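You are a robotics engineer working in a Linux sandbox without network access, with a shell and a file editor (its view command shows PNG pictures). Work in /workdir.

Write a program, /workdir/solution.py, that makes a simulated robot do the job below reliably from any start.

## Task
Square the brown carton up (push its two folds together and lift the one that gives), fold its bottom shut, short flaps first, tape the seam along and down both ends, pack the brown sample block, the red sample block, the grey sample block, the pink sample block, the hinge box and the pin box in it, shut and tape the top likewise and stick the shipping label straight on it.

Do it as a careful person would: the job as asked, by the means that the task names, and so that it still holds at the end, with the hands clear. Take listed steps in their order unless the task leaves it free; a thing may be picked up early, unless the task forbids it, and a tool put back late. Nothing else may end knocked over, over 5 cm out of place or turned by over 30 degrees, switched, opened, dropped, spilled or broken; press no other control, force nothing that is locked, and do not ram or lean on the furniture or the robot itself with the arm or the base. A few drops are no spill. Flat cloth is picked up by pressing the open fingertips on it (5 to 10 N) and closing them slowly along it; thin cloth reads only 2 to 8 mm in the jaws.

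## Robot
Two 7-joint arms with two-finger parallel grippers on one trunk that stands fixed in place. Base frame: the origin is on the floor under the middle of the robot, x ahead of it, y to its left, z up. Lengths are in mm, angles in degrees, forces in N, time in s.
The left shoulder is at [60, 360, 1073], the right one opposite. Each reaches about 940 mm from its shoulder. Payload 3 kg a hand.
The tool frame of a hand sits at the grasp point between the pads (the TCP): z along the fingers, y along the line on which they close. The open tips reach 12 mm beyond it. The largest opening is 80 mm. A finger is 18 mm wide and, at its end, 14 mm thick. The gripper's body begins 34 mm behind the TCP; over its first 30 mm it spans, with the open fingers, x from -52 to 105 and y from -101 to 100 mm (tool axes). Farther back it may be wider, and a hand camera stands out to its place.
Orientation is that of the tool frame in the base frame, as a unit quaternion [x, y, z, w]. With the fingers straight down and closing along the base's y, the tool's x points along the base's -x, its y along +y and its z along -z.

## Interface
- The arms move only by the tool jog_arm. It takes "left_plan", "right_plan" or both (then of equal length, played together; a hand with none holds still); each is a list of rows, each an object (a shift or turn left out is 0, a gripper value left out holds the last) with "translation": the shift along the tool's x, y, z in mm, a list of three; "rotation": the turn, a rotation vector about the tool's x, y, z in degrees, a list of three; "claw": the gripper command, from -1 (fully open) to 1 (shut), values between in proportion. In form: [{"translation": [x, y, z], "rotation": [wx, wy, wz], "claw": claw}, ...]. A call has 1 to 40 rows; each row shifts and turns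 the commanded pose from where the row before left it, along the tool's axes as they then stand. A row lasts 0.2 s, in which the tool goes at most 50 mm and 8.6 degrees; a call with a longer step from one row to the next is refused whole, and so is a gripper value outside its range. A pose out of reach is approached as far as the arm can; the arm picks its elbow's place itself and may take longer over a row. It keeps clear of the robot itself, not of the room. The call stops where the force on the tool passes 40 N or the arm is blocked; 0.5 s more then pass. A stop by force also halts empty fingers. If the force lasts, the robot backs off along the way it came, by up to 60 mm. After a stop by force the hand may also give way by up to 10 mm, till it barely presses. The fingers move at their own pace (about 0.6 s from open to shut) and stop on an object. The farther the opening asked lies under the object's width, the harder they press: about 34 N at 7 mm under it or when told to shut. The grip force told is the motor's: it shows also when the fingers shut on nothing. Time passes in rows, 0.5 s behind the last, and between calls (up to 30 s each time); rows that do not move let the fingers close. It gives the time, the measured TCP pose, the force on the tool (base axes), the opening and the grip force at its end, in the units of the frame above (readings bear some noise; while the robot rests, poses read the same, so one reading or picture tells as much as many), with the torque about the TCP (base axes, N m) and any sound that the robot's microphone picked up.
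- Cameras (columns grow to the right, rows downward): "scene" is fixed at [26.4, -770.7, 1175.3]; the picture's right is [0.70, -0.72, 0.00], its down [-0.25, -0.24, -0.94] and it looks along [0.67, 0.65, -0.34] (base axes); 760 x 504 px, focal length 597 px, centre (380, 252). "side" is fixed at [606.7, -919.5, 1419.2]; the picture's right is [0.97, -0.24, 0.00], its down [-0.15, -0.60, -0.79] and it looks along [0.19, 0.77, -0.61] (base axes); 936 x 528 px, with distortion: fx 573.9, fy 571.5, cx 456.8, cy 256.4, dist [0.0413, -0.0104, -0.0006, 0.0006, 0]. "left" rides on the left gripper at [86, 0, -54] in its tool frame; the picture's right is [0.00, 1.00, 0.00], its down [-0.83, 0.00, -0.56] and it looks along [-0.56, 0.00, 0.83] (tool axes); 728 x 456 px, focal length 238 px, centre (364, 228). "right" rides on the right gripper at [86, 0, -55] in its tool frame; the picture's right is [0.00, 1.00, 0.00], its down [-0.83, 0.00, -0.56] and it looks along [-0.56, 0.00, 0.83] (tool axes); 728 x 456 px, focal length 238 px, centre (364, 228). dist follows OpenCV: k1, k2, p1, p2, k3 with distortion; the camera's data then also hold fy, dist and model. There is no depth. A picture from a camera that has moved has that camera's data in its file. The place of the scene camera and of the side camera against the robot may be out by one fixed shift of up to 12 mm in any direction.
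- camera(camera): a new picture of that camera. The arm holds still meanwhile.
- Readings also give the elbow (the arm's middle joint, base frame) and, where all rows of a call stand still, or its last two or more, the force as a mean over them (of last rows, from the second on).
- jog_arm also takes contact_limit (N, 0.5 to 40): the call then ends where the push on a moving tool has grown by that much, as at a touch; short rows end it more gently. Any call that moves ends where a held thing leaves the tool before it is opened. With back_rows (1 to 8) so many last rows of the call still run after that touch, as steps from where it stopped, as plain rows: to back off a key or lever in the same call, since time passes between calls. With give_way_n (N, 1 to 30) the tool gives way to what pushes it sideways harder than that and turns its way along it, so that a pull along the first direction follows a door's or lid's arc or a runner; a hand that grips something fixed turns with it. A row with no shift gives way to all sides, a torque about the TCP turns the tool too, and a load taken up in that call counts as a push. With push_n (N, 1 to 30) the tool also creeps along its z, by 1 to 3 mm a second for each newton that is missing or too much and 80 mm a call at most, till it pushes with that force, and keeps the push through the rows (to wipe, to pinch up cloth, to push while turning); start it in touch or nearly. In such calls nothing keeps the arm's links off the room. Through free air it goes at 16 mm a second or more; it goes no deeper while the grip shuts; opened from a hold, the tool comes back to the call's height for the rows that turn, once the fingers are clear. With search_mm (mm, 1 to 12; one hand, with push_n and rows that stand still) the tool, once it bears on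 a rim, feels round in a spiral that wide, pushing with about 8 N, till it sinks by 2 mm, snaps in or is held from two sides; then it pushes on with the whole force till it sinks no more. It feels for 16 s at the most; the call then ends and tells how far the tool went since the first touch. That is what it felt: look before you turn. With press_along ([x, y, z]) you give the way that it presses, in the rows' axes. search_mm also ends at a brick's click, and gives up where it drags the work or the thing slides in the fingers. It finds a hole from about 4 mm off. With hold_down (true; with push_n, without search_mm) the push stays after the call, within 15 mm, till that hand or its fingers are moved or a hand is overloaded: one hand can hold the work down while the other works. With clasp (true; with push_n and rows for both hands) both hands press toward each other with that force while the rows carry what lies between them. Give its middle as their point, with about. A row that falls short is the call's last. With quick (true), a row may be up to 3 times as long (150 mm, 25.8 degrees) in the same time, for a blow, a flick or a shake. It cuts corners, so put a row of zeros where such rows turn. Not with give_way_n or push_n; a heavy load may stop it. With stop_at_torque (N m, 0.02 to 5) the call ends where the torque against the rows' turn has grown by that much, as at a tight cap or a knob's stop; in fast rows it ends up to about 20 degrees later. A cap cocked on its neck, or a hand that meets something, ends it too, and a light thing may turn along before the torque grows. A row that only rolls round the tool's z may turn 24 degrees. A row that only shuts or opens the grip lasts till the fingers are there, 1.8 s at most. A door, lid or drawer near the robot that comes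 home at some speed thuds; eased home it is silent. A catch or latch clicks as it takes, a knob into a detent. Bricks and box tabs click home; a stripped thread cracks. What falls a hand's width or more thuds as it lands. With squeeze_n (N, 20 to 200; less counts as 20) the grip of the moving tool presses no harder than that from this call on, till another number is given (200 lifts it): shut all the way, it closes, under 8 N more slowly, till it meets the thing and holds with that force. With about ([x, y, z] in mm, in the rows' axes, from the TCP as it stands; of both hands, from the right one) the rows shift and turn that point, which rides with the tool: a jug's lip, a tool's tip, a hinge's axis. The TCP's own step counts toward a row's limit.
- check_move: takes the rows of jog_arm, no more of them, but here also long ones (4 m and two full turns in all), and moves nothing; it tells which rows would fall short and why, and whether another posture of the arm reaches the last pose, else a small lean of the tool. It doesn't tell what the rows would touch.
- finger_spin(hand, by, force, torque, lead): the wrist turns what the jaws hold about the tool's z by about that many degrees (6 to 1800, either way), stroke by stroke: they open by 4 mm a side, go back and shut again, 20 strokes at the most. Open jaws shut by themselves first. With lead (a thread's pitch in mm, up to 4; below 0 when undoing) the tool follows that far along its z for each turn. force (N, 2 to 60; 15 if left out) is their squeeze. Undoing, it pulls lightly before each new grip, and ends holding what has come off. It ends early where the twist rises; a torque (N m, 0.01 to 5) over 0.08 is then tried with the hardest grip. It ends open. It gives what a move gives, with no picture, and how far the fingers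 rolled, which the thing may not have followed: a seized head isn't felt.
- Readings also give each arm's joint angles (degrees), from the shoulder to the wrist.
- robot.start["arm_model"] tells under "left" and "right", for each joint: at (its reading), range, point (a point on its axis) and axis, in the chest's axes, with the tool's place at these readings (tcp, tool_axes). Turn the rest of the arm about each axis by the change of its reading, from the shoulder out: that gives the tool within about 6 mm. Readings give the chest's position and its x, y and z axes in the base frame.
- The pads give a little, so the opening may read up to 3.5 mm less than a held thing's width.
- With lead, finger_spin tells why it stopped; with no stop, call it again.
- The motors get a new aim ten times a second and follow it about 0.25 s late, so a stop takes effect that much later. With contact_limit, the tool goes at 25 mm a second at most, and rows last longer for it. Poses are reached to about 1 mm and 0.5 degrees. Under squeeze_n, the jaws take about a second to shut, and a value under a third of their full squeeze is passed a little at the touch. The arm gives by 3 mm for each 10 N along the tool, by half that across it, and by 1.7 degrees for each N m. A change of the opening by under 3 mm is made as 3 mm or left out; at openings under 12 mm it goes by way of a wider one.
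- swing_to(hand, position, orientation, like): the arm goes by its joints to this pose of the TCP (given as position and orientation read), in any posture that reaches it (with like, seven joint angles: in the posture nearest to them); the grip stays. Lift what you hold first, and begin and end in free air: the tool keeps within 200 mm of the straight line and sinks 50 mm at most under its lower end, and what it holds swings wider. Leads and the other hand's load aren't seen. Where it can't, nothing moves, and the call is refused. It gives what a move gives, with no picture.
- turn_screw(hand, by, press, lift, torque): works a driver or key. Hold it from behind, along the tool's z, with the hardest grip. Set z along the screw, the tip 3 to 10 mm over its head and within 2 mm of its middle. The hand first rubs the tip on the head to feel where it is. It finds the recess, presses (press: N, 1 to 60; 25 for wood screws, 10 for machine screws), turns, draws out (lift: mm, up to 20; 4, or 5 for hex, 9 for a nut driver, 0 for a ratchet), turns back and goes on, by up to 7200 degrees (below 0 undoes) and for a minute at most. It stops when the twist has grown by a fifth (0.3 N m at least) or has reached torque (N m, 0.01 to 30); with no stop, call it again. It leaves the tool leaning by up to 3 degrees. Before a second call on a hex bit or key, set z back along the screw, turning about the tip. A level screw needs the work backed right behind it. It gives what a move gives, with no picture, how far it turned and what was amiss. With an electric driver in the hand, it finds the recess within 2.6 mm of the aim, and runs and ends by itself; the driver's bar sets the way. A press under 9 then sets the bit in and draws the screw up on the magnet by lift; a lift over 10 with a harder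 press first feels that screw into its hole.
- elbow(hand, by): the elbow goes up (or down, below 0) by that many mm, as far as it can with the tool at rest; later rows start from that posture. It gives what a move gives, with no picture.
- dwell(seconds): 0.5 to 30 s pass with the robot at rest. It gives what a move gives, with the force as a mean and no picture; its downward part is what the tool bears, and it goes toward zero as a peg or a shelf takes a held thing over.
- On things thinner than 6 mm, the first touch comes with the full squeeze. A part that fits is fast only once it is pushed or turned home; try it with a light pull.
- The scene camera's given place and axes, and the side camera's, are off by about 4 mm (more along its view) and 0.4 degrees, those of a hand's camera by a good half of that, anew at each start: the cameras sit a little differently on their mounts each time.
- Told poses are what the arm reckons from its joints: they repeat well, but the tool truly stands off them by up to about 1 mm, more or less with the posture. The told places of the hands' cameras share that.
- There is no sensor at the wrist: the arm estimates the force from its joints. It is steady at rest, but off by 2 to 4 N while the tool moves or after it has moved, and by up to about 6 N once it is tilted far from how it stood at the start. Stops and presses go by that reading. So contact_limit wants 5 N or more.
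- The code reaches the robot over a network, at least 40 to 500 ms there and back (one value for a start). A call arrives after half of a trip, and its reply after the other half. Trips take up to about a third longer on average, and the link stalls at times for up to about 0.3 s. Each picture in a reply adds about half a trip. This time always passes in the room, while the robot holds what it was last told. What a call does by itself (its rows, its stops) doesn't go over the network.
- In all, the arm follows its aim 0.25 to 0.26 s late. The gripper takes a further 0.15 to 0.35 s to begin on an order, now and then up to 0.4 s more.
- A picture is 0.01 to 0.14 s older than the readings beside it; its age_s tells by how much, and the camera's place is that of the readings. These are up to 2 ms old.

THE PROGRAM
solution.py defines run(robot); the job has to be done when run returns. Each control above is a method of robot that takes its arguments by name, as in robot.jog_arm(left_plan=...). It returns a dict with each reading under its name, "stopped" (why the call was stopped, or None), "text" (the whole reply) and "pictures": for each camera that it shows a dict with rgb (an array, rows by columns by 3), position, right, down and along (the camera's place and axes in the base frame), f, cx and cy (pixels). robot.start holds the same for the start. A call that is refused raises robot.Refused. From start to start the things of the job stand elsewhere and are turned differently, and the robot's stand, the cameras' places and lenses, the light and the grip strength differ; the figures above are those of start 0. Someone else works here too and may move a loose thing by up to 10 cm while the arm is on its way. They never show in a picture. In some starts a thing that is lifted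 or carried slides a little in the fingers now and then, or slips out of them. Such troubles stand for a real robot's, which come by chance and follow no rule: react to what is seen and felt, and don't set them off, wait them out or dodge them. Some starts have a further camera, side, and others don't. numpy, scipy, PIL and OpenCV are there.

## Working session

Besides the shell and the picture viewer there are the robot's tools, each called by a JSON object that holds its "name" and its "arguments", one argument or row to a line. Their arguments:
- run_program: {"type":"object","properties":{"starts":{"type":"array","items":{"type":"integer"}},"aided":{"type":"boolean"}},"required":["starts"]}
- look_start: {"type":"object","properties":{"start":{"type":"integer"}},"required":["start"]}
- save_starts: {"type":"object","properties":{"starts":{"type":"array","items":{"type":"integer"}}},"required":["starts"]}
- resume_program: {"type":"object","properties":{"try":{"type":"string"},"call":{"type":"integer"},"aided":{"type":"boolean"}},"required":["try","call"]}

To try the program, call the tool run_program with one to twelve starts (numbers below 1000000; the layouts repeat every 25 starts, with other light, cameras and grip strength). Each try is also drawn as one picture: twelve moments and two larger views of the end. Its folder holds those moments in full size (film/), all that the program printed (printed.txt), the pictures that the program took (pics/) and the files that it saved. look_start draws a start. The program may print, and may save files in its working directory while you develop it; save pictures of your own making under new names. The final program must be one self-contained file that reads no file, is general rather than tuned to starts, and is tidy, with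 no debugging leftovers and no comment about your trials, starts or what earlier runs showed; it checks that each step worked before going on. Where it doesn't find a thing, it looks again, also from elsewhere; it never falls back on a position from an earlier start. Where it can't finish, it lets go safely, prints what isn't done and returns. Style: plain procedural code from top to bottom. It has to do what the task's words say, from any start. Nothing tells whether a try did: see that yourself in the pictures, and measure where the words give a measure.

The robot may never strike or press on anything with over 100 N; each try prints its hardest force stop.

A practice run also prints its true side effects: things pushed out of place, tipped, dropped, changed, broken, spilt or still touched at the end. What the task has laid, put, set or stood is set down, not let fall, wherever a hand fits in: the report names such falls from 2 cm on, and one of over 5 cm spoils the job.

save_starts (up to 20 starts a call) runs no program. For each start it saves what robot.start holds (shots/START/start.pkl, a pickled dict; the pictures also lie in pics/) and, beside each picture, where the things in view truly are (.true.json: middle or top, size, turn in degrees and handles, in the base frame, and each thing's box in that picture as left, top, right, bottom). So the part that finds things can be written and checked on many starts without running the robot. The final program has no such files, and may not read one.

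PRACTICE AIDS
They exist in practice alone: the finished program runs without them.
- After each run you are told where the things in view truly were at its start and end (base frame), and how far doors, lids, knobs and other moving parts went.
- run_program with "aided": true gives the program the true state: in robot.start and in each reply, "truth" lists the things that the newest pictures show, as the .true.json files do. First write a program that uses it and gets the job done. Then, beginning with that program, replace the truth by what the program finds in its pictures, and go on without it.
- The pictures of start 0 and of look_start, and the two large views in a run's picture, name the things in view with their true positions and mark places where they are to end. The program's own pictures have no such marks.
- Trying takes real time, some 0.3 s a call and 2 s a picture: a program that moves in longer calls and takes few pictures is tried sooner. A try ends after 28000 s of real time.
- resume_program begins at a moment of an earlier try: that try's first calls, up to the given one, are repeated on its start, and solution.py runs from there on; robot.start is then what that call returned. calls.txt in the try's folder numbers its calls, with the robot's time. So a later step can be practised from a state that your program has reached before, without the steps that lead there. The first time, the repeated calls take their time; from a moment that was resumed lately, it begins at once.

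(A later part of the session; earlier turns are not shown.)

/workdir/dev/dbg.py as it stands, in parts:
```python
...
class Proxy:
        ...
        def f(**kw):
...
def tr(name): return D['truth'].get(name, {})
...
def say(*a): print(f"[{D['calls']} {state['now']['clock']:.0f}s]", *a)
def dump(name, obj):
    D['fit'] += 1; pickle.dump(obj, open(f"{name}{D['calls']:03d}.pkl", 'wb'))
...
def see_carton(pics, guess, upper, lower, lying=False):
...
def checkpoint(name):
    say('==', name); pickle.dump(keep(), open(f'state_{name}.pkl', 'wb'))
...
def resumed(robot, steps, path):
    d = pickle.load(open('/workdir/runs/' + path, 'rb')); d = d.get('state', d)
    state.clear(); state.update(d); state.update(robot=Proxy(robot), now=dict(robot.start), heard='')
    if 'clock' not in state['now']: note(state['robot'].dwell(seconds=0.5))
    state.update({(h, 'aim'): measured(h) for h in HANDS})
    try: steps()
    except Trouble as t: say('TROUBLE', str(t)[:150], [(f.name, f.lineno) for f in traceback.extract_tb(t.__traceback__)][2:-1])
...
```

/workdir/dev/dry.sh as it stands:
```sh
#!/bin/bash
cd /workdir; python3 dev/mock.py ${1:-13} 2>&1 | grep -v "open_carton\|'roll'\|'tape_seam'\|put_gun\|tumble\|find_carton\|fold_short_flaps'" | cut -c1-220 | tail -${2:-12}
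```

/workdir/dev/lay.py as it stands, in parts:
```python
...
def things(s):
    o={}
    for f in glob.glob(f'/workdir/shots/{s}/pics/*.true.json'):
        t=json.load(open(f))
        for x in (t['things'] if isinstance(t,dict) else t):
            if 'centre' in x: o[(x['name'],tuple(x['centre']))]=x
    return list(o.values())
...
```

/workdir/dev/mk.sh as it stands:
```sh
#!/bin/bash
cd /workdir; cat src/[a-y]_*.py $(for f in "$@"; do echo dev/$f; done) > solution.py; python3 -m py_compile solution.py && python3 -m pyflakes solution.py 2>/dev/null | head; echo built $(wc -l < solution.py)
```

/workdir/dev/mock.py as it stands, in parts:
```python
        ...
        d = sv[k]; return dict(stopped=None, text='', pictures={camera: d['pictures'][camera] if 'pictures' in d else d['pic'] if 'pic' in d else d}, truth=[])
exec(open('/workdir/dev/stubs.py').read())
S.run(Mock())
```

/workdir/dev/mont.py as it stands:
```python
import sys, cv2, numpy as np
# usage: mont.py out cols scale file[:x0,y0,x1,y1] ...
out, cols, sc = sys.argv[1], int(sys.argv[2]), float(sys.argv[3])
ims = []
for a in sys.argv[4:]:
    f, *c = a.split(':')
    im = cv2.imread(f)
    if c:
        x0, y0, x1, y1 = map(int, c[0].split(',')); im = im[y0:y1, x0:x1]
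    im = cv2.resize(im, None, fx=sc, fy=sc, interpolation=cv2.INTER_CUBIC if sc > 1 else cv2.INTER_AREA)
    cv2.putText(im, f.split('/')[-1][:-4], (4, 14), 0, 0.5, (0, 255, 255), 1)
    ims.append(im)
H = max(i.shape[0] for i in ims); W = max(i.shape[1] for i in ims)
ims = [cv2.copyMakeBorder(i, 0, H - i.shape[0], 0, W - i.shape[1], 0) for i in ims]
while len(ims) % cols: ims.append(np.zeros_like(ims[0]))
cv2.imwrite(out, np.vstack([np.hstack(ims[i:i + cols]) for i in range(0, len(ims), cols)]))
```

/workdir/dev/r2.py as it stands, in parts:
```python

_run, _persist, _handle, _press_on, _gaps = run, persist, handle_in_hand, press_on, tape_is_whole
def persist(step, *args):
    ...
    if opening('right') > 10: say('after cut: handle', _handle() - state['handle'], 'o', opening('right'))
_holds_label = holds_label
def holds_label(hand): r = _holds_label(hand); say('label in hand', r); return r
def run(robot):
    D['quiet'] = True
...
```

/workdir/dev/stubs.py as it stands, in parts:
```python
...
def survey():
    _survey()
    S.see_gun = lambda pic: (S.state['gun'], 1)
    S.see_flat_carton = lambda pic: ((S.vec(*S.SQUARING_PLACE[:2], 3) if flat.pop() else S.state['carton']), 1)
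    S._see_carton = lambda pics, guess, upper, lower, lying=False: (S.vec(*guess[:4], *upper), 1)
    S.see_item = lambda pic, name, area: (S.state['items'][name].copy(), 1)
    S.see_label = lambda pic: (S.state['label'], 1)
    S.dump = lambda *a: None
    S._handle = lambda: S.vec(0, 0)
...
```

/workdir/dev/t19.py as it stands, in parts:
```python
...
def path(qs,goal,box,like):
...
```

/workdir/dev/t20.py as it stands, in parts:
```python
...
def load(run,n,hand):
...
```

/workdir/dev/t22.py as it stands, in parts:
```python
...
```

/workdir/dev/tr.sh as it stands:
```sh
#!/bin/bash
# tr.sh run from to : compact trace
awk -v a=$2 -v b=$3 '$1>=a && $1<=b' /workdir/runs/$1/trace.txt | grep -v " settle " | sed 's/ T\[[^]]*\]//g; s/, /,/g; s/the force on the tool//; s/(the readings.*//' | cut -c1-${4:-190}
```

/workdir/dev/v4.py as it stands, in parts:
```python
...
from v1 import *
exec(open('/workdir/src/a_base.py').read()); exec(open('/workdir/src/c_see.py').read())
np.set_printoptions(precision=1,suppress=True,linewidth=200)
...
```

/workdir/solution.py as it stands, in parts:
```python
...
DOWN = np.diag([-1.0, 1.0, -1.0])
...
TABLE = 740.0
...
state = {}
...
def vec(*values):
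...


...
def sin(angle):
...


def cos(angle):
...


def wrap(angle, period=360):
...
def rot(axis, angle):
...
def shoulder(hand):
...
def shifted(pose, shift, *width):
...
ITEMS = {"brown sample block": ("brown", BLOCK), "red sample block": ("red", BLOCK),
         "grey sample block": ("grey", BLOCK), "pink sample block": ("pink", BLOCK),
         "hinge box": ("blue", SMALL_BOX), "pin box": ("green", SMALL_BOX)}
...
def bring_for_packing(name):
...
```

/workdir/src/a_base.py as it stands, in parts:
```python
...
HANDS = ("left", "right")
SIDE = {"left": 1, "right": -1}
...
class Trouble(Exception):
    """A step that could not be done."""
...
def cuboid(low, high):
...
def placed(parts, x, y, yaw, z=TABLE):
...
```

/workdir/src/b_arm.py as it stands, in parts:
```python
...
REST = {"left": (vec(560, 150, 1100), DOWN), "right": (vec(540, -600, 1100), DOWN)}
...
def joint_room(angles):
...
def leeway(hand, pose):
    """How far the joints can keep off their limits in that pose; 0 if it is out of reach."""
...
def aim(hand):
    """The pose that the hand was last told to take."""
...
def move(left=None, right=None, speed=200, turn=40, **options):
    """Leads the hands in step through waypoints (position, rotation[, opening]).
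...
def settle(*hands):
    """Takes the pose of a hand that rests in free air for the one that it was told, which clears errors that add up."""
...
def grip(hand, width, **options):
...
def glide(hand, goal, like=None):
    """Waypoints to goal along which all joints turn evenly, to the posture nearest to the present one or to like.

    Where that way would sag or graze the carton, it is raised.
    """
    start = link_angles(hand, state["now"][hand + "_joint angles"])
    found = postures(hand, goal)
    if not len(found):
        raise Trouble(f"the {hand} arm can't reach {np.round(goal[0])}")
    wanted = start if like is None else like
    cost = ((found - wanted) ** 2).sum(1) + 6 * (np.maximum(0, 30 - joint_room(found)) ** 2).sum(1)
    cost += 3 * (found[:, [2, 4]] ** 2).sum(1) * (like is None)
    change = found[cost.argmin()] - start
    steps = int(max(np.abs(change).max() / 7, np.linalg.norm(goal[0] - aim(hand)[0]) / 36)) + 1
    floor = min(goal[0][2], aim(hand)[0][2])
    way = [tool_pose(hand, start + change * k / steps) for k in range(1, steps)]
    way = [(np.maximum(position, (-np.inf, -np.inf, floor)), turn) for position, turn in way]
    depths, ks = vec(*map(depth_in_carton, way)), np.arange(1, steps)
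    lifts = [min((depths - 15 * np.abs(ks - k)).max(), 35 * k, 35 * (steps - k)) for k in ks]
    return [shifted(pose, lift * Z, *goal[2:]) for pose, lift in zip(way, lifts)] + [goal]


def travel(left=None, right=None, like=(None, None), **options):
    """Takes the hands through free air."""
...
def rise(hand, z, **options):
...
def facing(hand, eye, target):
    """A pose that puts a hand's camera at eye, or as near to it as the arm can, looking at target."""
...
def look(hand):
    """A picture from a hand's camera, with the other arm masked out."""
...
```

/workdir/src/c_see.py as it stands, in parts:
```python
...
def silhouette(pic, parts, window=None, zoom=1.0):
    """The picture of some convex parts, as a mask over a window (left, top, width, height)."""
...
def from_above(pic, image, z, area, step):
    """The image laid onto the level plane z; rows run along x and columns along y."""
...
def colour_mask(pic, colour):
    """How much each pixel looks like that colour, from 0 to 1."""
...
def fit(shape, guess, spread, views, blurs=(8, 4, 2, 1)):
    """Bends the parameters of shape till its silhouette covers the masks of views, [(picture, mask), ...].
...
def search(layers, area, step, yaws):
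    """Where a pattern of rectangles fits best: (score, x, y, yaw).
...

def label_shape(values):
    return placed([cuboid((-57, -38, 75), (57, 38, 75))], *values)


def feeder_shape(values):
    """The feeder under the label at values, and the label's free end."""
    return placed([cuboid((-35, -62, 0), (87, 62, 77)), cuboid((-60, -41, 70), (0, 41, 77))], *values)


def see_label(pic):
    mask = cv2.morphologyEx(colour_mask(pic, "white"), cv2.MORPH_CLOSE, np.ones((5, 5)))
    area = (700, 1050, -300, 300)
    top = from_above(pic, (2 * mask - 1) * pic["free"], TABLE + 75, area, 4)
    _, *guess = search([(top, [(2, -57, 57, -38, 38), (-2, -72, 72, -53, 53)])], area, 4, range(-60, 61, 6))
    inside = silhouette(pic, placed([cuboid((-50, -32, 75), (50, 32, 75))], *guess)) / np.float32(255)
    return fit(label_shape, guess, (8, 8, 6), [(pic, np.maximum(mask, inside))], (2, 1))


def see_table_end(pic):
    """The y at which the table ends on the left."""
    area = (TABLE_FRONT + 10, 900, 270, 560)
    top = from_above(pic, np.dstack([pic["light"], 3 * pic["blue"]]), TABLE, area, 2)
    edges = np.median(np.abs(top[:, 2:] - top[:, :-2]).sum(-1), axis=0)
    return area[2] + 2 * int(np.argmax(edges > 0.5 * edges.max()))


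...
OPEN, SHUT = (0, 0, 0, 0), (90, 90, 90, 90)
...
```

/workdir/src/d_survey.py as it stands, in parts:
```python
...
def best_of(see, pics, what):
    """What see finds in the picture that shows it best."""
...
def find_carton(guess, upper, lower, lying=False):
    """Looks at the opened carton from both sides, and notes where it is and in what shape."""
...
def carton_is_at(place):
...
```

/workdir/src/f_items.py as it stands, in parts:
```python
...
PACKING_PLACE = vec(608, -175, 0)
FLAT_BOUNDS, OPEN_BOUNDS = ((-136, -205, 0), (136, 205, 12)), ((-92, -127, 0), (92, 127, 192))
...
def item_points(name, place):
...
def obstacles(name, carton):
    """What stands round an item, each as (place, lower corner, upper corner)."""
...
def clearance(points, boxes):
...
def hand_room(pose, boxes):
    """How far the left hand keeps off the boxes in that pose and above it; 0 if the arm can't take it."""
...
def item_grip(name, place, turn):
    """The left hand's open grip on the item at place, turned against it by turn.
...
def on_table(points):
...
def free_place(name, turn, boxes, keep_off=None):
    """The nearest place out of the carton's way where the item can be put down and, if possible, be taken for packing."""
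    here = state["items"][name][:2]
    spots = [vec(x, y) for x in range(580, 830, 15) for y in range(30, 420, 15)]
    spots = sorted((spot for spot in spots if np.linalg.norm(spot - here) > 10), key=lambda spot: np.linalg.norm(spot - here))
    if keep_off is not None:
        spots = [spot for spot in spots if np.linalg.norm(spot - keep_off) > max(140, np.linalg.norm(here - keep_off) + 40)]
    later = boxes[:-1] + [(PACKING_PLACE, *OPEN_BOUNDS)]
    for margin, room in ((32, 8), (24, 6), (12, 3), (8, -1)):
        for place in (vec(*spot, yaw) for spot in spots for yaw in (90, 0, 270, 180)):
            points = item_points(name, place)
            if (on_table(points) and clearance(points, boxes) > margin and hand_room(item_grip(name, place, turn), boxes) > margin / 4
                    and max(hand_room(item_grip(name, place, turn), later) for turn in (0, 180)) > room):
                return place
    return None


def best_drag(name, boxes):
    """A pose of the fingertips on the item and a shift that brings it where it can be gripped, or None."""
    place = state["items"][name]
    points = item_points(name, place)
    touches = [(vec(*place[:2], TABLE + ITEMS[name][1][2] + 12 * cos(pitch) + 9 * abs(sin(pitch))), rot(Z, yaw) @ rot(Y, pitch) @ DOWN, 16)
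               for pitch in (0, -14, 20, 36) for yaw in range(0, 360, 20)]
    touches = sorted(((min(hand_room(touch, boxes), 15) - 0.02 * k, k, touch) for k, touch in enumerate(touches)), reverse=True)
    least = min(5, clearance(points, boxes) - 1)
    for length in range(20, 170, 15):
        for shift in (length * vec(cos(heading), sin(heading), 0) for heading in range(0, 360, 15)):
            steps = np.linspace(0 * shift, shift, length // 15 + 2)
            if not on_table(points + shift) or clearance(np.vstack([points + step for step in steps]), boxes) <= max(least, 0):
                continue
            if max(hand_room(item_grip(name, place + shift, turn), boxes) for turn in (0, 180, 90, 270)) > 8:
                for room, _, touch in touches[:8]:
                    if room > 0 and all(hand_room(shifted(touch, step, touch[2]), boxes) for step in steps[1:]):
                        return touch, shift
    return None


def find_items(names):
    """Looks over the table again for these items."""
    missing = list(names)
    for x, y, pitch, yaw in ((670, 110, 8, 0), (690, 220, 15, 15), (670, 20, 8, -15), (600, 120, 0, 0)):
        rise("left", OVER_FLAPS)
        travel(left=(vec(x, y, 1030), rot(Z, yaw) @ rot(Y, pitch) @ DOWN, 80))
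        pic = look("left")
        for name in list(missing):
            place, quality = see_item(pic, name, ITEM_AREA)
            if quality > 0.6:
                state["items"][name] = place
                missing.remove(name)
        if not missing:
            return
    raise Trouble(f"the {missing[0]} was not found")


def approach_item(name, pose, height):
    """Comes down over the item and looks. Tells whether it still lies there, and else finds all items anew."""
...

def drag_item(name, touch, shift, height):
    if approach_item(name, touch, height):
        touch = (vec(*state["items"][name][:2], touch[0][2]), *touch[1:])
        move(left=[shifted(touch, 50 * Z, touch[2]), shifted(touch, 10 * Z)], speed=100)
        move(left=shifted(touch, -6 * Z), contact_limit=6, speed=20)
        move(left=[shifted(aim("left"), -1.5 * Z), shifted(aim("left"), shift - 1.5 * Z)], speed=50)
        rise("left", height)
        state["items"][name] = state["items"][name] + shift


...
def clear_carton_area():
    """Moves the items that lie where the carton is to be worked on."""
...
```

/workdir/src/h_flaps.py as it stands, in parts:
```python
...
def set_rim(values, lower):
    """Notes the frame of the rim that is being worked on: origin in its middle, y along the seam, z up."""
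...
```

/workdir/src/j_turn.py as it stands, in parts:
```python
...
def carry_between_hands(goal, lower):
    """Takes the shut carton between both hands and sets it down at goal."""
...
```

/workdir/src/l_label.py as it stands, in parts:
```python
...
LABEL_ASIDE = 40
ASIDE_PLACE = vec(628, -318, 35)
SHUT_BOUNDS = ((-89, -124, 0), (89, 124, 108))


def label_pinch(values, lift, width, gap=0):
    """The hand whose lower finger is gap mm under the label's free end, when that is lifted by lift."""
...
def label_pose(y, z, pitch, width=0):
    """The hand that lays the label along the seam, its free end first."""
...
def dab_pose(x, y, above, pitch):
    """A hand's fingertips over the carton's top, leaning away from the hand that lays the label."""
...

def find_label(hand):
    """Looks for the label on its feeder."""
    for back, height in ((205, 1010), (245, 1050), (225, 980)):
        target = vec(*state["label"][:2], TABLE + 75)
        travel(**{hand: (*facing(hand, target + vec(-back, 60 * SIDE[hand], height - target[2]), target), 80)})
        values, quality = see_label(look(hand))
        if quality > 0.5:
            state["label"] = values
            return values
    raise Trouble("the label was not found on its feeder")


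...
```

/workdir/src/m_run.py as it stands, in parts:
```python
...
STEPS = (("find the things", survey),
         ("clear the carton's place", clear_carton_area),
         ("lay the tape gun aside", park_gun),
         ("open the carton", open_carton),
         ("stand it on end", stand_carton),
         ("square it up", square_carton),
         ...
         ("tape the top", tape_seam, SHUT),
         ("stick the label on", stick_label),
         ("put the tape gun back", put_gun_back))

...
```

View /workdir/runs/073_start13/film.png

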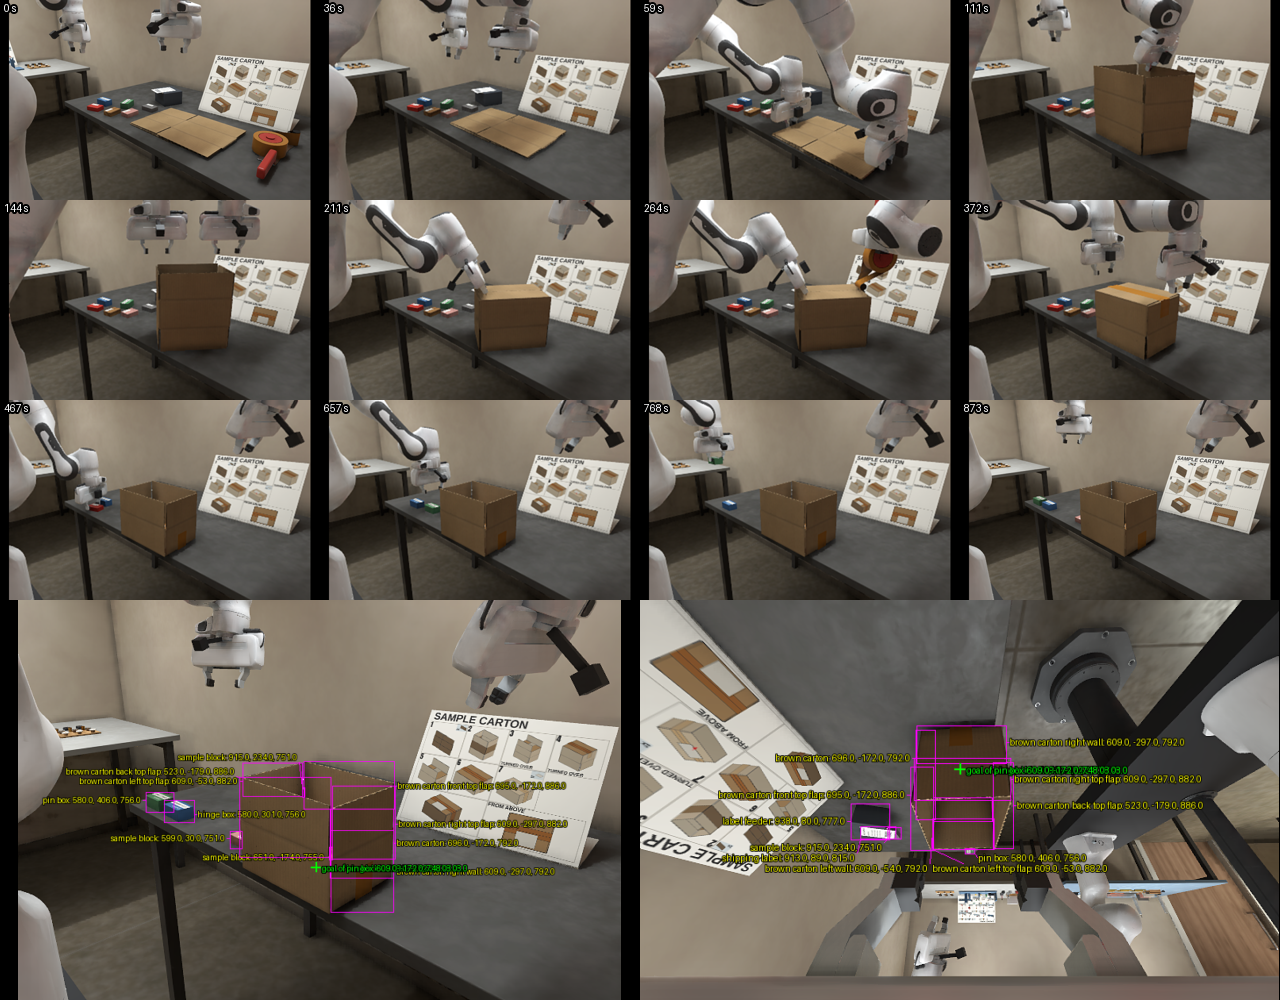

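```bash
cd /workdir && python3 - <<'E'
import re
p='src/f_items.py'; s=open(p).read()
a=s.index('def best_drag'); b=s.index('def find_items')
s=s[:a]+'''def touches_on(name):
    """Poses in which both fingertips, or one of the open fingers, rest on the middle of the item."""
    top = vec(*state["items"][name][:2], TABLE + ITEMS[name][1][2])
    for aside, width in ((0, 16), (46, 80), (-46, 80)):
        for pitch in (0, -14, 20, 40):
            for turn in (rot(Z, yaw) @ rot(Y, pitch) @ DOWN for yaw in range(0, 360, 20)):
                yield top + aside * turn[:, 1] + (12 * cos(pitch) + 9 * abs(sin(pitch))) * Z, turn, width


def best_drag(name, boxes):
    """A pose of the fingertips on the item and a shift that brings it where it can be gripped, or None."""
    place = state["items"][name]
    points = item_points(name, place)
    touches = sorted(((min(hand_room(touch, boxes), 15) - 0.02 * k, touch) for k, touch in enumerate(touches_on(name))), key=lambda t: -t[0])
    touches = [touch for room, touch in touches[:24] if room > -5 and hand_room(touch, boxes)]
    least = min(5, clearance(points, boxes) - 1)
    for length in range(20, 215, 15) if touches else ():
        for shift in (length * vec(cos(heading), sin(heading), 0) for heading in range(0, 360, 15)):
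            steps = np.linspace(0 * shift, shift, length // 15 + 2)
            if not on_table(points + shift) or clearance(np.vstack([points + step for step in steps]), boxes) <= max(least, 0):
                continue
            if max(hand_room(item_grip(name, place + shift, turn), boxes) for turn in (0, 180, 90, 270)) > 8:
                for touch in touches:
                    if all(hand_room(shifted(touch, step, touch[2]), boxes) for step in steps[:0:-1]):
                        return touch, shift
    return None


'''+s[b:]
s=s.replace('''    touches = sorted(((min(hand_room(touch, boxes), 15) - 0.02 * k, touch) for k, touch in enumerate(touches_on(name))), key=lambda t: -t[0])
    touches = [touch for room, touch in touches[:24] if room > -5 and hand_room(touch, boxes)]
''','''    rooms = [(hand_room(touch, boxes), touch) for touch in touches_on(name)]
    touches = [touch for room, touch in sorted(rooms, key=lambda pair: -min(pair[0], 10)) if room][:24]
''')
s=s.replace('''def drag_item(name, touch, shift, height):
    if approach_item(name, touch, height):
        touch = (vec(*state["items"][name][:2], touch[0][2]), *touch[1:])
''','''def drag_item(name, touch, shift, height):
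    planned = state["items"][name]
    if approach_item(name, touch, height):
        touch = shifted(touch, vec(*(state["items"][name] - planned)[:2], 0), touch[2])
''')
s=s.replace('''    spots = [vec(x, y) for x in range(580, 830, 15) for y in range(30, 420, 15)]
    spots = sorted((spot for spot in spots if np.linalg.norm(spot - here) > 10), key=lambda spot: np.linalg.norm(spot - here))
''','''    spots = [vec(x, y) for x in range(580, 830, 15) for y in range(30, 420, 15) if np.linalg.norm(here - (x, y)) > 10]
    spots.sort(key=lambda spot: np.linalg.norm(spot - here) + 2 * max(np.linalg.norm(spot - shoulder("left")[:2]) - 720, 0))
''')
open(p,'w').write(s)
E
cat > dev/t11.py <<'E'
import sys,time,os; os.environ['OMP_NUM_THREADS']='1'; os.environ['OPENBLAS_NUM_THREADS']='1'; sys.path.insert(0,'/workdir'); sys.path.insert(0,'/workdir/dev')
import numpy as np, solution as S
from solution import *
from lay import things
from multiprocessing import Pool
L=np.load('/workdir/tmp/labels.npy')
def one(a):
    n,seed=a; rng=np.random.default_rng(seed*100+n)
    T=things(n); blocks=[t for t in T if 'block' in t['name'] and 'goal' not in t['name']]; g=lambda k:[t for t in T if t['name']==k][0]
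    if seed: rng.shuffle(blocks)
    P=lambda t,d=0: vec(*t['centre'][:2],t['yaw']+d)+rng.normal(0,1,3)*bool(seed)
    state['items']=dict(zip(ITEMS,[P(t) for t in blocks[:4]]+[P(g('hinge box')),P(g('pin box'))]))
    state['label']=P(g('shipping label')); state['label'][2]=wrap(state['label'][2]+90,180); state['table end']=max(305,max(p[1] for p in state['items'].values())+50)
    c=g('brown carton'); a=c['yaw']; state['carton']=vec(c['centre'][0]+85*cos(a),c['centre'][1]+85*sin(a),a+90)
    out=[]; t0=time.process_time(); box=[(state['carton'],*FLAT_BOUNDS)]
    def moved(name):
        if seed<100 or rng.random()>0.12: return False
        for _ in range(30):
            h=rng.uniform(0,360); p=state['items'][name]+vec(*(rng.uniform(50,100)*vec(cos(h),sin(h))),rng.uniform(-30,30)); pts=item_points(name,p)
            if on_table(pts) and clearance(pts,obstacles(name,box[0]))>8 and np.linalg.norm(p[:2]-(60,360))<875: state['items'][name]=p; out.append(f"[{name[:4]}~{p[0]:.0f},{p[1]:.0f}]"); return True
        return False
    def carry(name,turn,place,h):
        if not moved(name): out.append(f"{name[:4]}{turn}>{place[0]:.0f},{place[1]:.0f}"); state['items'][name]=place
    def drag(name,touch,shift,h): out.append(f"{name[:4]}D{shift[0]:.0f},{shift[1]:.0f}p{np.degrees(np.arccos(-touch[1][2,2])):.0f}w{touch[2]}"); state['items'][name]=state['items'][name]+shift+rng.normal(0,2,3)
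    def bring(name,turn,goal,h):
        if moved(name): return False
        out.append(f"{hand_room(item_grip(name,state['items'][name],turn),obstacles(name,box[0])):.0f}"); return True
    S.carry_item,S.drag_item,S.bring_item=carry,drag,bring
    try:
        clear_carton_area(); out.append('|'); state['carton']=vec(*PACKING_PLACE,90); box[0]=(PACKING_PLACE,*OPEN_BOUNDS)
        for name in ITEMS: bring_for_packing(name); del state['items'][name]
    except Trouble as e: out.append('!!'+str(e)+str({k[:4]:v.round().tolist() for k,v in state['items'].items()})+f" label {state['label'].round()} end {state['table end']:.0f}")
    return f"{n}.{seed} {time.process_time()-t0:.0f}s "+' '.join(out)
if __name__=='__main__':
    seeds=eval(sys.argv[1]) if len(sys.argv)>1 else [0]
    R=Pool(os.cpu_count()).map(one,[(n,s) for s in seeds for n in range(25)],1)
    for r in R:
        if len(seeds)==1 or '!!' in r: print(r)
    print('moves',np.mean([r.count('>')+r.count('D') for r in R]),'drags',sum(r.count('D') for r in R),'max time',max(int(r.split()[1][:-1]) for r in R))
E
bash dev/mk.sh; nproc; cat >> dev/t22.py <<'E'
E
python3 dev/t22.py | tail -5; time python3 dev/t11.py [0]
```

```text
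built 1650
2
20 ['0:0', '20:0', '40:10', '60:24', '80:24', '100:23', '120:28', '140:7', '160:0U', '180:0U', '200:0U', '220:0', '240:7', '260:9', '280:6', '300:8', '320:0', '340:0']
36 ['0:0', '20:1', '40:21', '60:47', '80:49', '100:47', '120:49U', '140:19', '160:0RU', '180:0RU', '200:0RU', '220:0U', '240:0', '260:0', '280:0', '300:0', '320:0', '340:0']
((array([885., 271., 776.]), array([[-1., -1.,  0.],
       [-1.,  1.,  0.],
       [-0.,  0., -1.]]), 80), array([-63.,  17.,   0.])) 1.1631789207458496
0.0 1s brow0>685,180 hingD-34,9p14w16 hing270>700,270 | 18 26 14 19 80 147
1.0 2s brow180>730,165 pin 180>640,30 grey0>655,255 red D-30,17p14w16 red 180>760,270 | 29 48 30 49 30 42
2.0 1s red 180>610,240 | 15 52 35 21 hingD-30,17p14w80 hing90>700,90 8 pin D-10,17p14w16 54
3.0 1s brow180>595,150 grey0>700,135 | 14 10 18 77 hingD-9,34p40w16 9 pin D-10,17p14w16 101
4.0 1s brow0>595,195 grey90>685,270 hingD-17,10p14w16 hing90>805,270 | 13 12 22 25 35 38
5.0 1s | 25 25 greyD-30,17p14w16 grey90>640,135 22 19 12 167
6.0 1s | brow90>595,225 17 37 13 12 hingD-35,0p14w16 hing90>700,90 8 55
7.0 2s grey0>580,165 hingD-17,10p14w16 hing90>775,165 | 12 9 72 pinkD14,14p0w16 pink90>670,75 9 52 10
8.0 3s brow0>595,30 grey0>580,135 hingD-32,56p20w16 hingD5,19p0w16 hing270>760,165 | 9 14 26 pinkD-17,30p14w16 pink270>775,270 12 46 81
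9.0 1s brow0>610,165 greyD10,17p0w16 grey180>715,45 | 23 18 11 6 31 151
10.0 2s | 30 28 31 106 hingD-30,17p14w16 hing90>700,180 12 pin D-17,10p14w16 pin D0,20p0w16 8
11.0 2s brow270>595,150 greyD-14,-14p14w16 grey90>655,240 | 23 11 49 pinkD-46,46p40w16 15 54 33
12.0 1s brow0>715,225 grey0>805,240 hingD-34,9p14w16 hing90>700,45 | 16 17 45 64 9 44
13.0 0s | 14 4 grey270>625,180 10 22 75 57
14.0 1s brow0>610,30 grey180>685,75 | 6 28 6 75 hingD-56,32p40w16 hing270>760,195 86 pin D-14,14p14w16 10
15.0 1s | 27 25 grey90>595,75 24 32 hingD-17,30p14w16 hing270>730,120 19 143
16.0 1s | 36 30 grey90>670,90 12 24 hingD-17,10p14w16 hing90>685,105 19 149
17.0 0s | 23 35 grey270>730,45 12 33 7 pin 90>715,150 18
18.0 1s | 8 red D10,-17p0w16 9 26 31 hing270>745,150 8 157
19.0 1s grey0>775,195 hing0>580,240 | 24 12 48 13 139 pin D-5,19p14w16 9
20.0 1s | 26 18 greyD-17,30p40w80 6 13 81 5
21.0 2s | browD-10,17p20w16 brow270>610,135 20 48 greyD10,17p0w16 grey90>670,75 11 46 hingD-17,10p14w16 hing90>685,75 19 pin D-35,35p40w16 pin 270>775,240 74
22.0 2s brow0>580,240 pin 90>670,30 hingD-20,0p14w16 hing90>775,210 | 23 27 37 pinkD-34,9p20w16 pink90>685,135 12 93 34
23.0 2s pinkD-48,13p40w16 pink270>820,255 | browD-10,17p0w16 13 14 16 35 78 pin D-10,17p14w16 5
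24.0 0s brow90>580,45 | 14 44 25 26 59 pin D-17,10p14w16 8
moves 3.68 drags 38 max time 3
real	0m18.437s
user	0m30.988s
sys	0m0.135s
```

```bash
cd /workdir && time python3 dev/t11.py [1,2,100,101,102,103,104,105] | cut -c1-420
```

```text
24.101 1s red 90>580,45 | 26 13 25 53 57 pin D-17,10p14w80 [pin ~820,-35] !!there is no room to get at the pin box{'pin ': [820.0, -35.0, -166.0]} label [865.  72.   1.] end 305
moves 3.93 drags 335 max time 5
real	2m28.836s
user	4m43.223s
sys	0m0.229s
```

```bash
cd /workdir && python3 - <<'E'
p='src/c_see.py'; s=open(p).read()
a=s.index('def label_shape'); b=s.index('def feeder_shape')
s=s[:a]+s[b:]
a=s.index('def see_label'); b=s.index('def see_table_end')
s=s[:a]+'''def see_label(pic, height=75, area=(700, 1050, -300, 300)):
    """Finds the label at that height over the table: on its feeder, unless told otherwise."""
    def shape(values, margin=0):
        return placed([cuboid((margin - 57, margin - 38, height), (57 - margin, 38 - margin, height))], *values)

    mask = cv2.morphologyEx(colour_mask(pic, "white"), cv2.MORPH_CLOSE, np.ones((5, 5)))
    top = from_above(pic, (2 * mask - 1) * pic["free"], TABLE + height, area, 4)
    _, *guess = search([(top, [(2, -57, 57, -38, 38), (-2, -72, 72, -53, 53)])], area, 4, range(-84, 91, 6))
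    inside = silhouette(pic, shape(guess, 7)) / np.float32(255)
    return fit(shape, guess, (8, 8, 6), [(pic, np.maximum(mask, inside))], (2, 1))


'''+s[b:]
open(p,'w').write(s)

p='src/l_label.py'; s=open(p).read()
s=s.replace('''ASIDE_PLACE = vec(628, -318, 35)
SHUT_BOUNDS = ((-89, -124, 0), (89, 124, 108))
''','''LABELLING_PLACE = vec(628, -318, 35)
''')
a=s.index('def find_label')
s=s[:a]+'''def carry_to_labelling_place():
    """Brings the carton where it is clear of the feeder and both hands reach its top."""
    carry_between_hands(LABELLING_PLACE, SHUT)
    find_carton((*LABELLING_PLACE, 90), SHUT, SHUT)
    if not carton_is_at(LABELLING_PLACE):
        raise Trouble("the carton slipped while it was carried")


def find_label(hand):
    """Looks for the label on its feeder."""
    for back, height in ((205, 1010), (245, 1050), (225, 980)):
        target = vec(*state["label"][:2], TABLE + 75)
        travel(**{hand: (*facing(hand, target + vec(-back, 60 * SIDE[hand], height - target[2]), target), 80)})
        values, quality = see_label(look(hand))
        if quality > 0.5:
            state["label"] = values
            return values
    raise Trouble("the label was not found on its feeder")


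def take_label():
    """Lifts the label's free end on the lower finger, pinches it and draws the label off its feeder."""
    hand, other = HANDS if leeway("left", label_pinch(state["label"], 0, 40, 8)) > 20 else HANDS[::-1]
    state["label hands"] = hand, other
    travel(**{other: REST[other]})
    values = find_label(hand)
    back = rot(Z, values[2]) @ -X
    start = label_pinch(values, 0, 40, 8)
    travel(**{hand: shifted(start, 20 * back + 150 * Z, 40)})
    move(**{hand: shifted(start, 20 * back + 10 * Z)}, speed=120)
    settle(hand)
    move(**{hand: start}, speed=40)
    move(**{hand: [label_pinch(values, *step) for step in ((0, 40), (10, 36), (20, 26), (27, 12), (30, 0))]}, speed=20, squeeze_n=200)
    grip(hand, 0)
    move(**{hand: [shifted(aim(hand), 15 * back + 50 * Z), shifted(aim(hand), 50 * back + 150 * Z)]}, speed=80)
    seen, quality = see_label(look(hand))
    if quality > 0.5 and np.linalg.norm(seen[:2] - values[:2]) < 40:
        raise Trouble("the label stayed on its feeder")


def lay_label():
    """Lays the label on the carton, and pins it with the other hand while the glued finger pulls free."""
    hand, other = state["label hands"]
    values = state["carton"]
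    set_rim(values[:4] + (0, 0, 180 * (hand == "right"), 0), SHUT)
    travel(**{other: dab_pose(-LABEL_ASIDE, -130, 110, 60)})
    travel(**{hand: label_pose(5, 140, 45)})
    settle(*HANDS)
    seen, _ = see_carton([look(other)], values, SHUT, SHUT)
    if np.linalg.norm(seen[:2] - values[:2]) > 12:
        raise Trouble("the carton has been moved")
    move(**{hand: [label_pose(*step) for step in ((5, 90, 45), (12, 80, 45), (28, 58, 45), (38, 38, 47), (42, 28, 48))]}, speed=40)
    move(**{other: [dab_pose(-LABEL_ASIDE, -75, 25, 60), dab_pose(-LABEL_ASIDE, -42, 8, 60)]}, speed=80)
    move(**{other: dab_pose(-LABEL_ASIDE, -42, -4, 60)}, speed=20)
    move(**{hand: label_pose(42, 32, 48, 12)})
    move(**{hand: label_pose(80, 32, 48)[:2]}, speed=15)
    move(**{hand: label_pose(110, 160, 48, 12)}, speed=120)
    move(**{other: dab_pose(-LABEL_ASIDE, -60, 160, 60)}, speed=120)


def find_label_on_carton():
    """Where the label lies in the frame of the carton's top, and how far it is turned against the seam."""
    values = find_carton(state["carton"], SHUT, SHUT)
    set_rim(values, SHUT)
    area = (values[0] - 170, values[0] + 170, values[1] - 170, values[1] + 170)
    seen = best_of(lambda pic: see_label(pic, 106, area), state["views"], "the label on the carton")
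    return (*(vec(*(seen[:2] - values[:2]), 0) @ state["rim"][1])[:2], wrap(seen[2] - values[2] - 90, 180))


def press_label():
    """Dabs the label down from end to end."""
    x, y, _ = find_label_on_carton()
    travel(REST["left"], dab_pose(x, y - 50, 120, 80))
    move(right=dab_pose(x, y - 50, 10, 80), speed=120)
    settle("right")
    move(right=[dab_pose(x, y + along, above, 80) for along in range(-50, 51, 14) for above in (7, -4, -4, 7)], speed=30)
    rise("right", 1000)
    x, y, turn = find_label_on_carton()
    if abs(turn) > 6 or abs(x) > 52 or abs(y) > 65:
        raise Trouble("the label does not lie straight on the carton's top")
'''
open(p,'w').write(s)
p='src/m_run.py'; s=open(p).read()
s=s.replace('''         ("stick the label on", stick_label),
''','''         ("carry it to the labelling place", carry_to_labelling_place),
         ("take the label", take_label),
         ("lay it on the carton", lay_label),
         ("press it down", press_label),
''')
open(p,'w').write(s)
p='dev/r2.py'; s=open(p).read()
s=s.replace('''_holds_label = holds_label
def holds_label(hand): r = _holds_label(hand); say('label in hand', r); return r
''','''_floc = find_label_on_carton
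def find_label_on_carton():
    r = _floc(); t = tr('shipping label'); say('label', vec(*r), 'true', t.get('centre'), t.get('yaw'), 'box yaw', tr('brown carton').get('yaw')); return r
''')
open(p,'w').write(s)
p='dev/stubs.py'; s=open(p).read()
s=s.replace("S.see_label = lambda pic: (S.state['label'], 1)","S.see_label = lambda pic, *a: (S.vec(*S.state['carton'][:2], S.state['carton'][2] + 90), 1) if a else (S.state['label'], 1 if 'find_label' in [f.name for f in traceback.extract_stack()] else 0)")
open(p,'w').write(s)
E
cat > dev/x1.py <<'E'
_floc = find_label_on_carton
def find_label_on_carton():
    r = _floc(); t = tr('shipping label'); say('label', vec(*r), 'true', t.get('centre'), t.get('yaw'), 'box yaw', tr('brown carton').get('yaw')); return r
_see_label = see_label
def see_label(pic, *a):
    v, q = _see_label(pic, *a); dump('label', dict(pic=pic, a=a)); say('see_label', v, round(q, 2)); return v, q
def steps():
    for _, *step in STEPS[-5:]:
        persist(*step); checkpoint(step[0].__name__)
def run(robot): resumed(robot, steps, '073_start17/state_tape_seam2.pkl')
E
bash dev/mk.sh dbg.py r2.py && bash dev/dry.sh 13 && bash dev/dry.sh 1 8; bash dev/mk.sh dbg.py x1.py
```

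```text
built 1749
[150 307s] whole False depths [0, 0, 0, 0, 0] gun length 175.0 handle [0. 0.] [0. 0.] [0. 0.]
   WARN ('approach_item', 911) left limit [  40.   29.  -66. -111.   31.  118. -162.] at [620. 166. 990.]
   WARN ('approach_item', 912) left limit [   9.   18.  -30. -115.   12.  130. -162.] at [625. 164. 956.]
   WARN ('bring_item', 943) left limit [  -5.   29.  -14. -117.   12.  144. -162.] at [625. 164. 838.]
   WARN ('bring_item', 944) left limit [ -10.   38.   -9. -114.   12.  152. -162.] at [625. 165. 763.]
   WARN ('bring_item', 945) left limit [ -10.   38.   -9. -114.   12.  152. -162.] at [625. 165. 763.]
   WARN ('bring_item', 947) left limit [  -9.   37.   -9. -115.   12.  151. -162.] at [625. 165. 770.]
[383 739s] after cut: handle [0. 0.] o 22
[394 759s] whole False depths [0, 0, 0, 0, 0] gun length 175.0 handle [0. 0.] [0. 0.] [0. 0.]
[429 821s] label [0. 0. 0.] true None None box yaw None
[438 846s] label [0. 0. 0.] true None None box yaw None
The carton is packed, taped and labelled.
   WARN ('carry_gun_off', 767) right limit [-57.  85. 106. -78. 145. 210.  -8.] at [ 763. -331. 1172.]
   WARN ('carry_gun_off', 767) right jump [-41.  99. 111. -46. 117. 206. -70.] -> [-51.  74.  75. -76.  82. 178.   2.] at [ 897. -455.  990.]
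[215 398s] whole False depths [0, 0, 0, 0, 0] gun length 175.0 handle [0. 0.] [0. 0.] [0. 0.]
[430 802s] after cut: handle [0. 0.] o 22
[441 821s] whole False depths [0, 0, 0, 0, 0] gun length 175.0 handle [0. 0.] [0. 0.] [0. 0.]
[476 883s] label [0. 0. 0.] true None None box yaw None
[485 907s] label [0. 0. 0.] true None None box yaw None
The carton is packed, taped and labelled.
built 1737
```

```bash
cd /workdir && python3 - <<'E'
p='src/b_arm.py'; s=open(p).read()
s=s.replace('''    cost += 3 * (found[:, [2, 4]] ** 2).sum(1) * (like is None)
''','''    if like is None:
        cost += 3 * (found[:, [2, 4]] ** 2).sum(1) + 1e6 * (joint_room(found).min(1) < 12)
''')
open(p,'w').write(s)
E
bash dev/mk.sh dbg.py r2.py && bash dev/dry.sh 13 ; bash dev/mk.sh dbg.py x1.py
```

```text
built 1750
[150 307s] whole False depths [0, 0, 0, 0, 0] gun length 175.0 handle [0. 0.] [0. 0.] [0. 0.]
   WARN ('approach_item', 912) left limit [  32.   23.  -56. -112.   23.  120. -162.] at [621. 167. 990.]
   WARN ('approach_item', 913) left limit [   9.   18.  -30. -115.   12.  130. -162.] at [625. 164. 956.]
   WARN ('bring_item', 944) left limit [  -5.   29.  -14. -117.   12.  144. -162.] at [625. 164. 838.]
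   WARN ('bring_item', 945) left limit [ -10.   38.   -9. -114.   12.  152. -162.] at [625. 165. 763.]
   WARN ('bring_item', 946) left limit [ -10.   38.   -9. -114.   12.  152. -162.] at [625. 165. 763.]
   WARN ('bring_item', 948) left limit [  -9.   37.   -9. -115.   12.  151. -162.] at [625. 165. 770.]
[383 738s] after cut: handle [0. 0.] o 22
[394 758s] whole False depths [0, 0, 0, 0, 0] gun length 175.0 handle [0. 0.] [0. 0.] [0. 0.]
[429 821s] label [0. 0. 0.] true None None box yaw None
[438 846s] label [0. 0. 0.] true None None box yaw None
The carton is packed, taped and labelled.
built 1738
```

{"name": "resume_program", "arguments": {
  "try": "073_start17",
  "call": 457,
  "aided": true
}}

```text
start 17: the program ran to its end; ended at 1106 s after 130 calls; force stops 0; side effects: none; picture: runs/074_start17/film.png
truly, at the start (base frame, mm): brown carton middle [721.0, -156.0, 742.0], turned -99.0 degrees; sample block middle [654.0, 56.0, 751.0], turned -95.0 degrees; brown carton inside top [677.0, -149.0, 828.0], turned -99.0 degrees; sample block middle [614.0, 287.0, 751.0], turned -131.0 degrees; sample block middle [771.0, 45.0, 751.0], turned 140.0 degrees; sample block middle [676.0, 171.0, 751.0], turned -158.0 degrees; hinge box middle [781.0, 240.0, 756.0], turned 17.0 degrees; pin box middle [765.0, 149.0, 756.0], turned -95.0 degrees; shipping label middle [898.0, 123.0, 815.0], turned -83.0 degrees; brown carton left bottom flap middle [638.0, -106.0, 749.0], turned to 0.0 degrees (shut 90.0, open 0.0); brown carton front bottom flap middle [628.0, -140.0, 742.0], turned to 0.0 degrees (shut 90.0, open 0.0); brown carton left wall middle [726.0, -121.0, 749.0], turned to 2.0 degrees (shut 90.0, open 0.0); brown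 carton back bottom flap middle [600.0, -308.0, 752.0], turned to 0.0 degrees (shut 90.0, open 0.0); brown carton back wall middle [693.0, -324.0, 752.0], turned to 178.0 degrees (shut 90.0, open 0.0); brown carton right bottom flap middle [598.0, -343.0, 745.0], turned to -0.0 degrees (shut 90.0, open 0.0); brown carton left top flap middle [815.0, -136.0, 749.0], turned to 0.0 degrees (shut 90.0, open 0.0)
truly, at the end (base frame, mm): brown carton middle [696.0, -264.0, 792.0], turned -55.0 degrees; sample block middle [662.0, -292.0, 754.0], turned 35.0 degrees; brown carton inside top [625.0, -314.0, 748.0], turned -55.0 degrees; sample block middle [592.0, -341.0, 754.0], turned 35.0 degrees; sample block middle [662.0, -293.0, 776.0], turned 35.0 degrees; sample block middle [591.0, -341.0, 776.0], turned 34.0 degrees; hinge box middle [660.0, -293.0, 803.0], turned 35.0 degrees; pin box middle [591.0, -341.0, 803.0], turned -145.0 degrees; shipping label middle [593.0, -341.0, 845.0], turned -145.0 degrees; brown carton left top flap middle [583.0, -251.0, 838.0], turned to 91.2 degrees (shut 90.0, open 0.0); brown carton front top flap middle [661.0, -289.0, 843.0], turned to 90.2 degrees (shut 90.0, open 0.0); brown carton left wall middle [557.0, -217.0, 792.0], turned to 87.7 degrees (shut 90.0, open 0.0); brown carton right top flap middle [671.0, -382.0, 839.0], turned to 90.5 degrees (shut 90.0, open 0.0); red tape gun middle [729.0, -663.0, 767.0], turned 10.0 degrees; brown carton right wall middle [697.0, -416.0, 792.0], turned to 87.7 degrees (shut 90.0, open 0.0); brown carton back top flap middle [594.0, -344.0, 843.0], turned to 90.2 degrees (shut 90.0, open 0.0)
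truly, parts that move: brown carton left bottom flap turns from 90 (shut) to 0 (open) degrees: 0 at the start, -0.4 to 172 on the way, 90.6 at the end; brown carton front bottom flap turns from 90 (shut) to 0 (open) degrees: 0 at the start, 0 to 90.4 on the way, 90 at the end; brown carton left wall turns from 90 (shut) to 0 (open) degrees: 2 at the start, 2 to 94.1 on the way, 87.7 at the end; brown carton back bottom flap turns from 90 (shut) to 0 (open) degrees: 0 at the start, -3 to 90.4 on the way, 90 at the end; brown carton back wall turns from 90 (shut) to 0 (open) degrees: 178 at the start, 85.9 to 178 on the way, 92.3 at the end; brown carton right bottom flap turns from 90 (shut) to 0 (open) degrees: -0 at the start, -0.4 to 172 on the way, 91.2 at the end; brown carton left top flap turns from 90 (shut) to 0 (open) degrees: 0 at the start, -0.5 to 172 on the way, 91.2 at the end; brown carton right wall turns from 90 (shut) to 0 (open) degrees: 2 at the start, 2 to 94.1 on the way, 87.7 at the end
[10 927s] carton [ 627.9 -319.2   34.9   92.7   89.3   90.6   90.    90. ] q0.94 err[-0.4 -0.3  0.5] yaw-55.0 btf90 bw92 ftf90 lbf91 ltf91 lw88 rbf91 rtf90 rw88
[10 927s] == carry_to_labelling_place
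[13 934s] see_label [897.1 124.5   6.8] 0.99
[21 948s] see_label [ 948.1 -117.4  -38.8] 0.81
[21 948s] == take_label
[25 957s] carton [ 627.3 -320.3   35.6   92.4   92.7   95.6  118.8   90. ] q0.77 err[-1.3 -0.9  0.5] yaw-55.0 btf90 bw92 ftf90 ltf91 lw88 rbf91 rtf90 rw88
[32 974s] == lay_label
[35 977s] carton [ 626.7 -316.5   34.9   92.6   89.7   93.7   90.    90. ] q0.88 err[-0.5  0.3  0.5] yaw-55.0 btf90 bw92 ftf90 ltf91 lw88 rtf90 rw88
[35 977s] see_label [ 590.9 -337.8  -54.9] 1.0
[35 977s] label [-41.5   3.    0.1] true [593.0, -341.0, 845.0] -145.0 box yaw -55.0
[44 1003s] carton [ 627.  -316.7   34.8   92.9   88.7   93.9   90.    86.1] q0.89 err[-0.4  0.3  0.5] yaw-55.0 btf90 bw92 ftf90 lbf91 ltf91 lw88 rtf90 rw88
[44 1003s] see_label [ 592.5 -337.5  -53.6] 1.0
[44 1003s] label [-40.2   2.6   1.6] true [593.0, -341.0, 845.0] -145.0 box yaw -55.0
[44 1003s] == press_label
put_gun_back: the tape gun was not found
[67 1030s] carton [ 627.1 -316.5   34.8   92.8   87.9   96.6   84.7   85. ] q0.88 err[-0.1  0.3  0.5] yaw-55.0 btf90 bw92 ftf90 ltf91 lw88 rtf90 rw88
put_gun_back: the tape gun was not found
[89 1057s] carton [ 627.  -316.8   34.7   92.8   88.6   90.6   90.    90. ] q0.89 err[-0.2 -0.   0.5] yaw-55.0 btf90 bw92 ftf90 ltf91 lw88 rtf90 rw88
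put_gun_back: the tape gun was not found
[111 1083s] carton [ 626.9 -316.8   34.8   92.9   86.1   89.5   94.1   90. ] q0.88 err[-0.4  0.2  0.5] yaw-55.0 btf90 bw92 ftf90 ltf91 lw88 rtf90 rw88
put_gun_back: the tape gun was not found
[130 1106s] TROUBLE it went wrong four times []
```

```bash
cd /workdir && ls runs/074_start17/pics | tail -22 | head -8; bash dev/tr.sh 074_start17 44 64 150; python3 dev/mont.py tmp/a.png 2 0.8 $(ls runs/074_start17/pics/*right.png | sed -n '6,9p'); python3 -c "
import pickle; d=pickle.load(open('runs/073_start17/state_tape_seam2.pkl','rb')); print(d['gun'], d[\"gun's place\"])"
```

```text
618_right.json
618_right.png
624_left.json
624_left.png
625_right.json
625_right.png
627_right.json
627_right.png
45 1008.0 find_gun [676,-613,923] F[-1.1,-0.7,-0.2] o50.4 q[-37,30,17,100,-11,51,-16]  
47 1009.2 find_gun [676,-613,923] F[-1.1,-0.8,-0.8] o50.4 q[-37,30,17,100,-11,51,-16]  
49 1011.5 find_gun [660,-399,1051] F[-0.7,0.8,-0.1] o50.4 q[-23,21,23,93,-8,83,2]  
51 1013.6 find_gun [660,-598,1052] F[-0.6,1.8,-0.6] o50.4 q[-34,29,18,80,-13,87,-14]  
53 1015.6 find_gun [700,-752,923] F[-1.1,0.4,0.3] o50.4 q[-40,46,12,72,-10,63,-14]  
55 1017.1 find_gun [729,-700,923] F[-1.1,-0.6,0.1] o50.4 q[-38,47,16,72,-14,63,-30]  
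57 1020.1 find_gun [660,-399,1051] F[-1.8,-0.8,0.6] o50.4 q[-23,21,23,93,-8,83,2]  
59 1022.1 find_gun [660,-599,1052] F[-0.9,0.8,1.0] o50.4 q[-34,29,18,80,-13,87,-15]  
61 1023.4 back_off [608,-84,1058] F[0.3,0.0,0.7] o30.2 q[-3,30,48,94,-12,53,-41]  
62 1024.4 back_off [608,-84,1081] F[0.3,0.8,-0.3] o30.2 q[-3,29,48,92,-11,56,-41]  
63 1025.4 back_off [660,-599,1081] F[-0.5,-0.5,-2.6] o50.4 q[-33,28,18,76,-12,91,-15]  
[ 6.42826020e+02 -6.13593960e+02  8.01888794e-02] [ 6.42826020e+02 -6.13593960e+02  8.01888794e-02]
```

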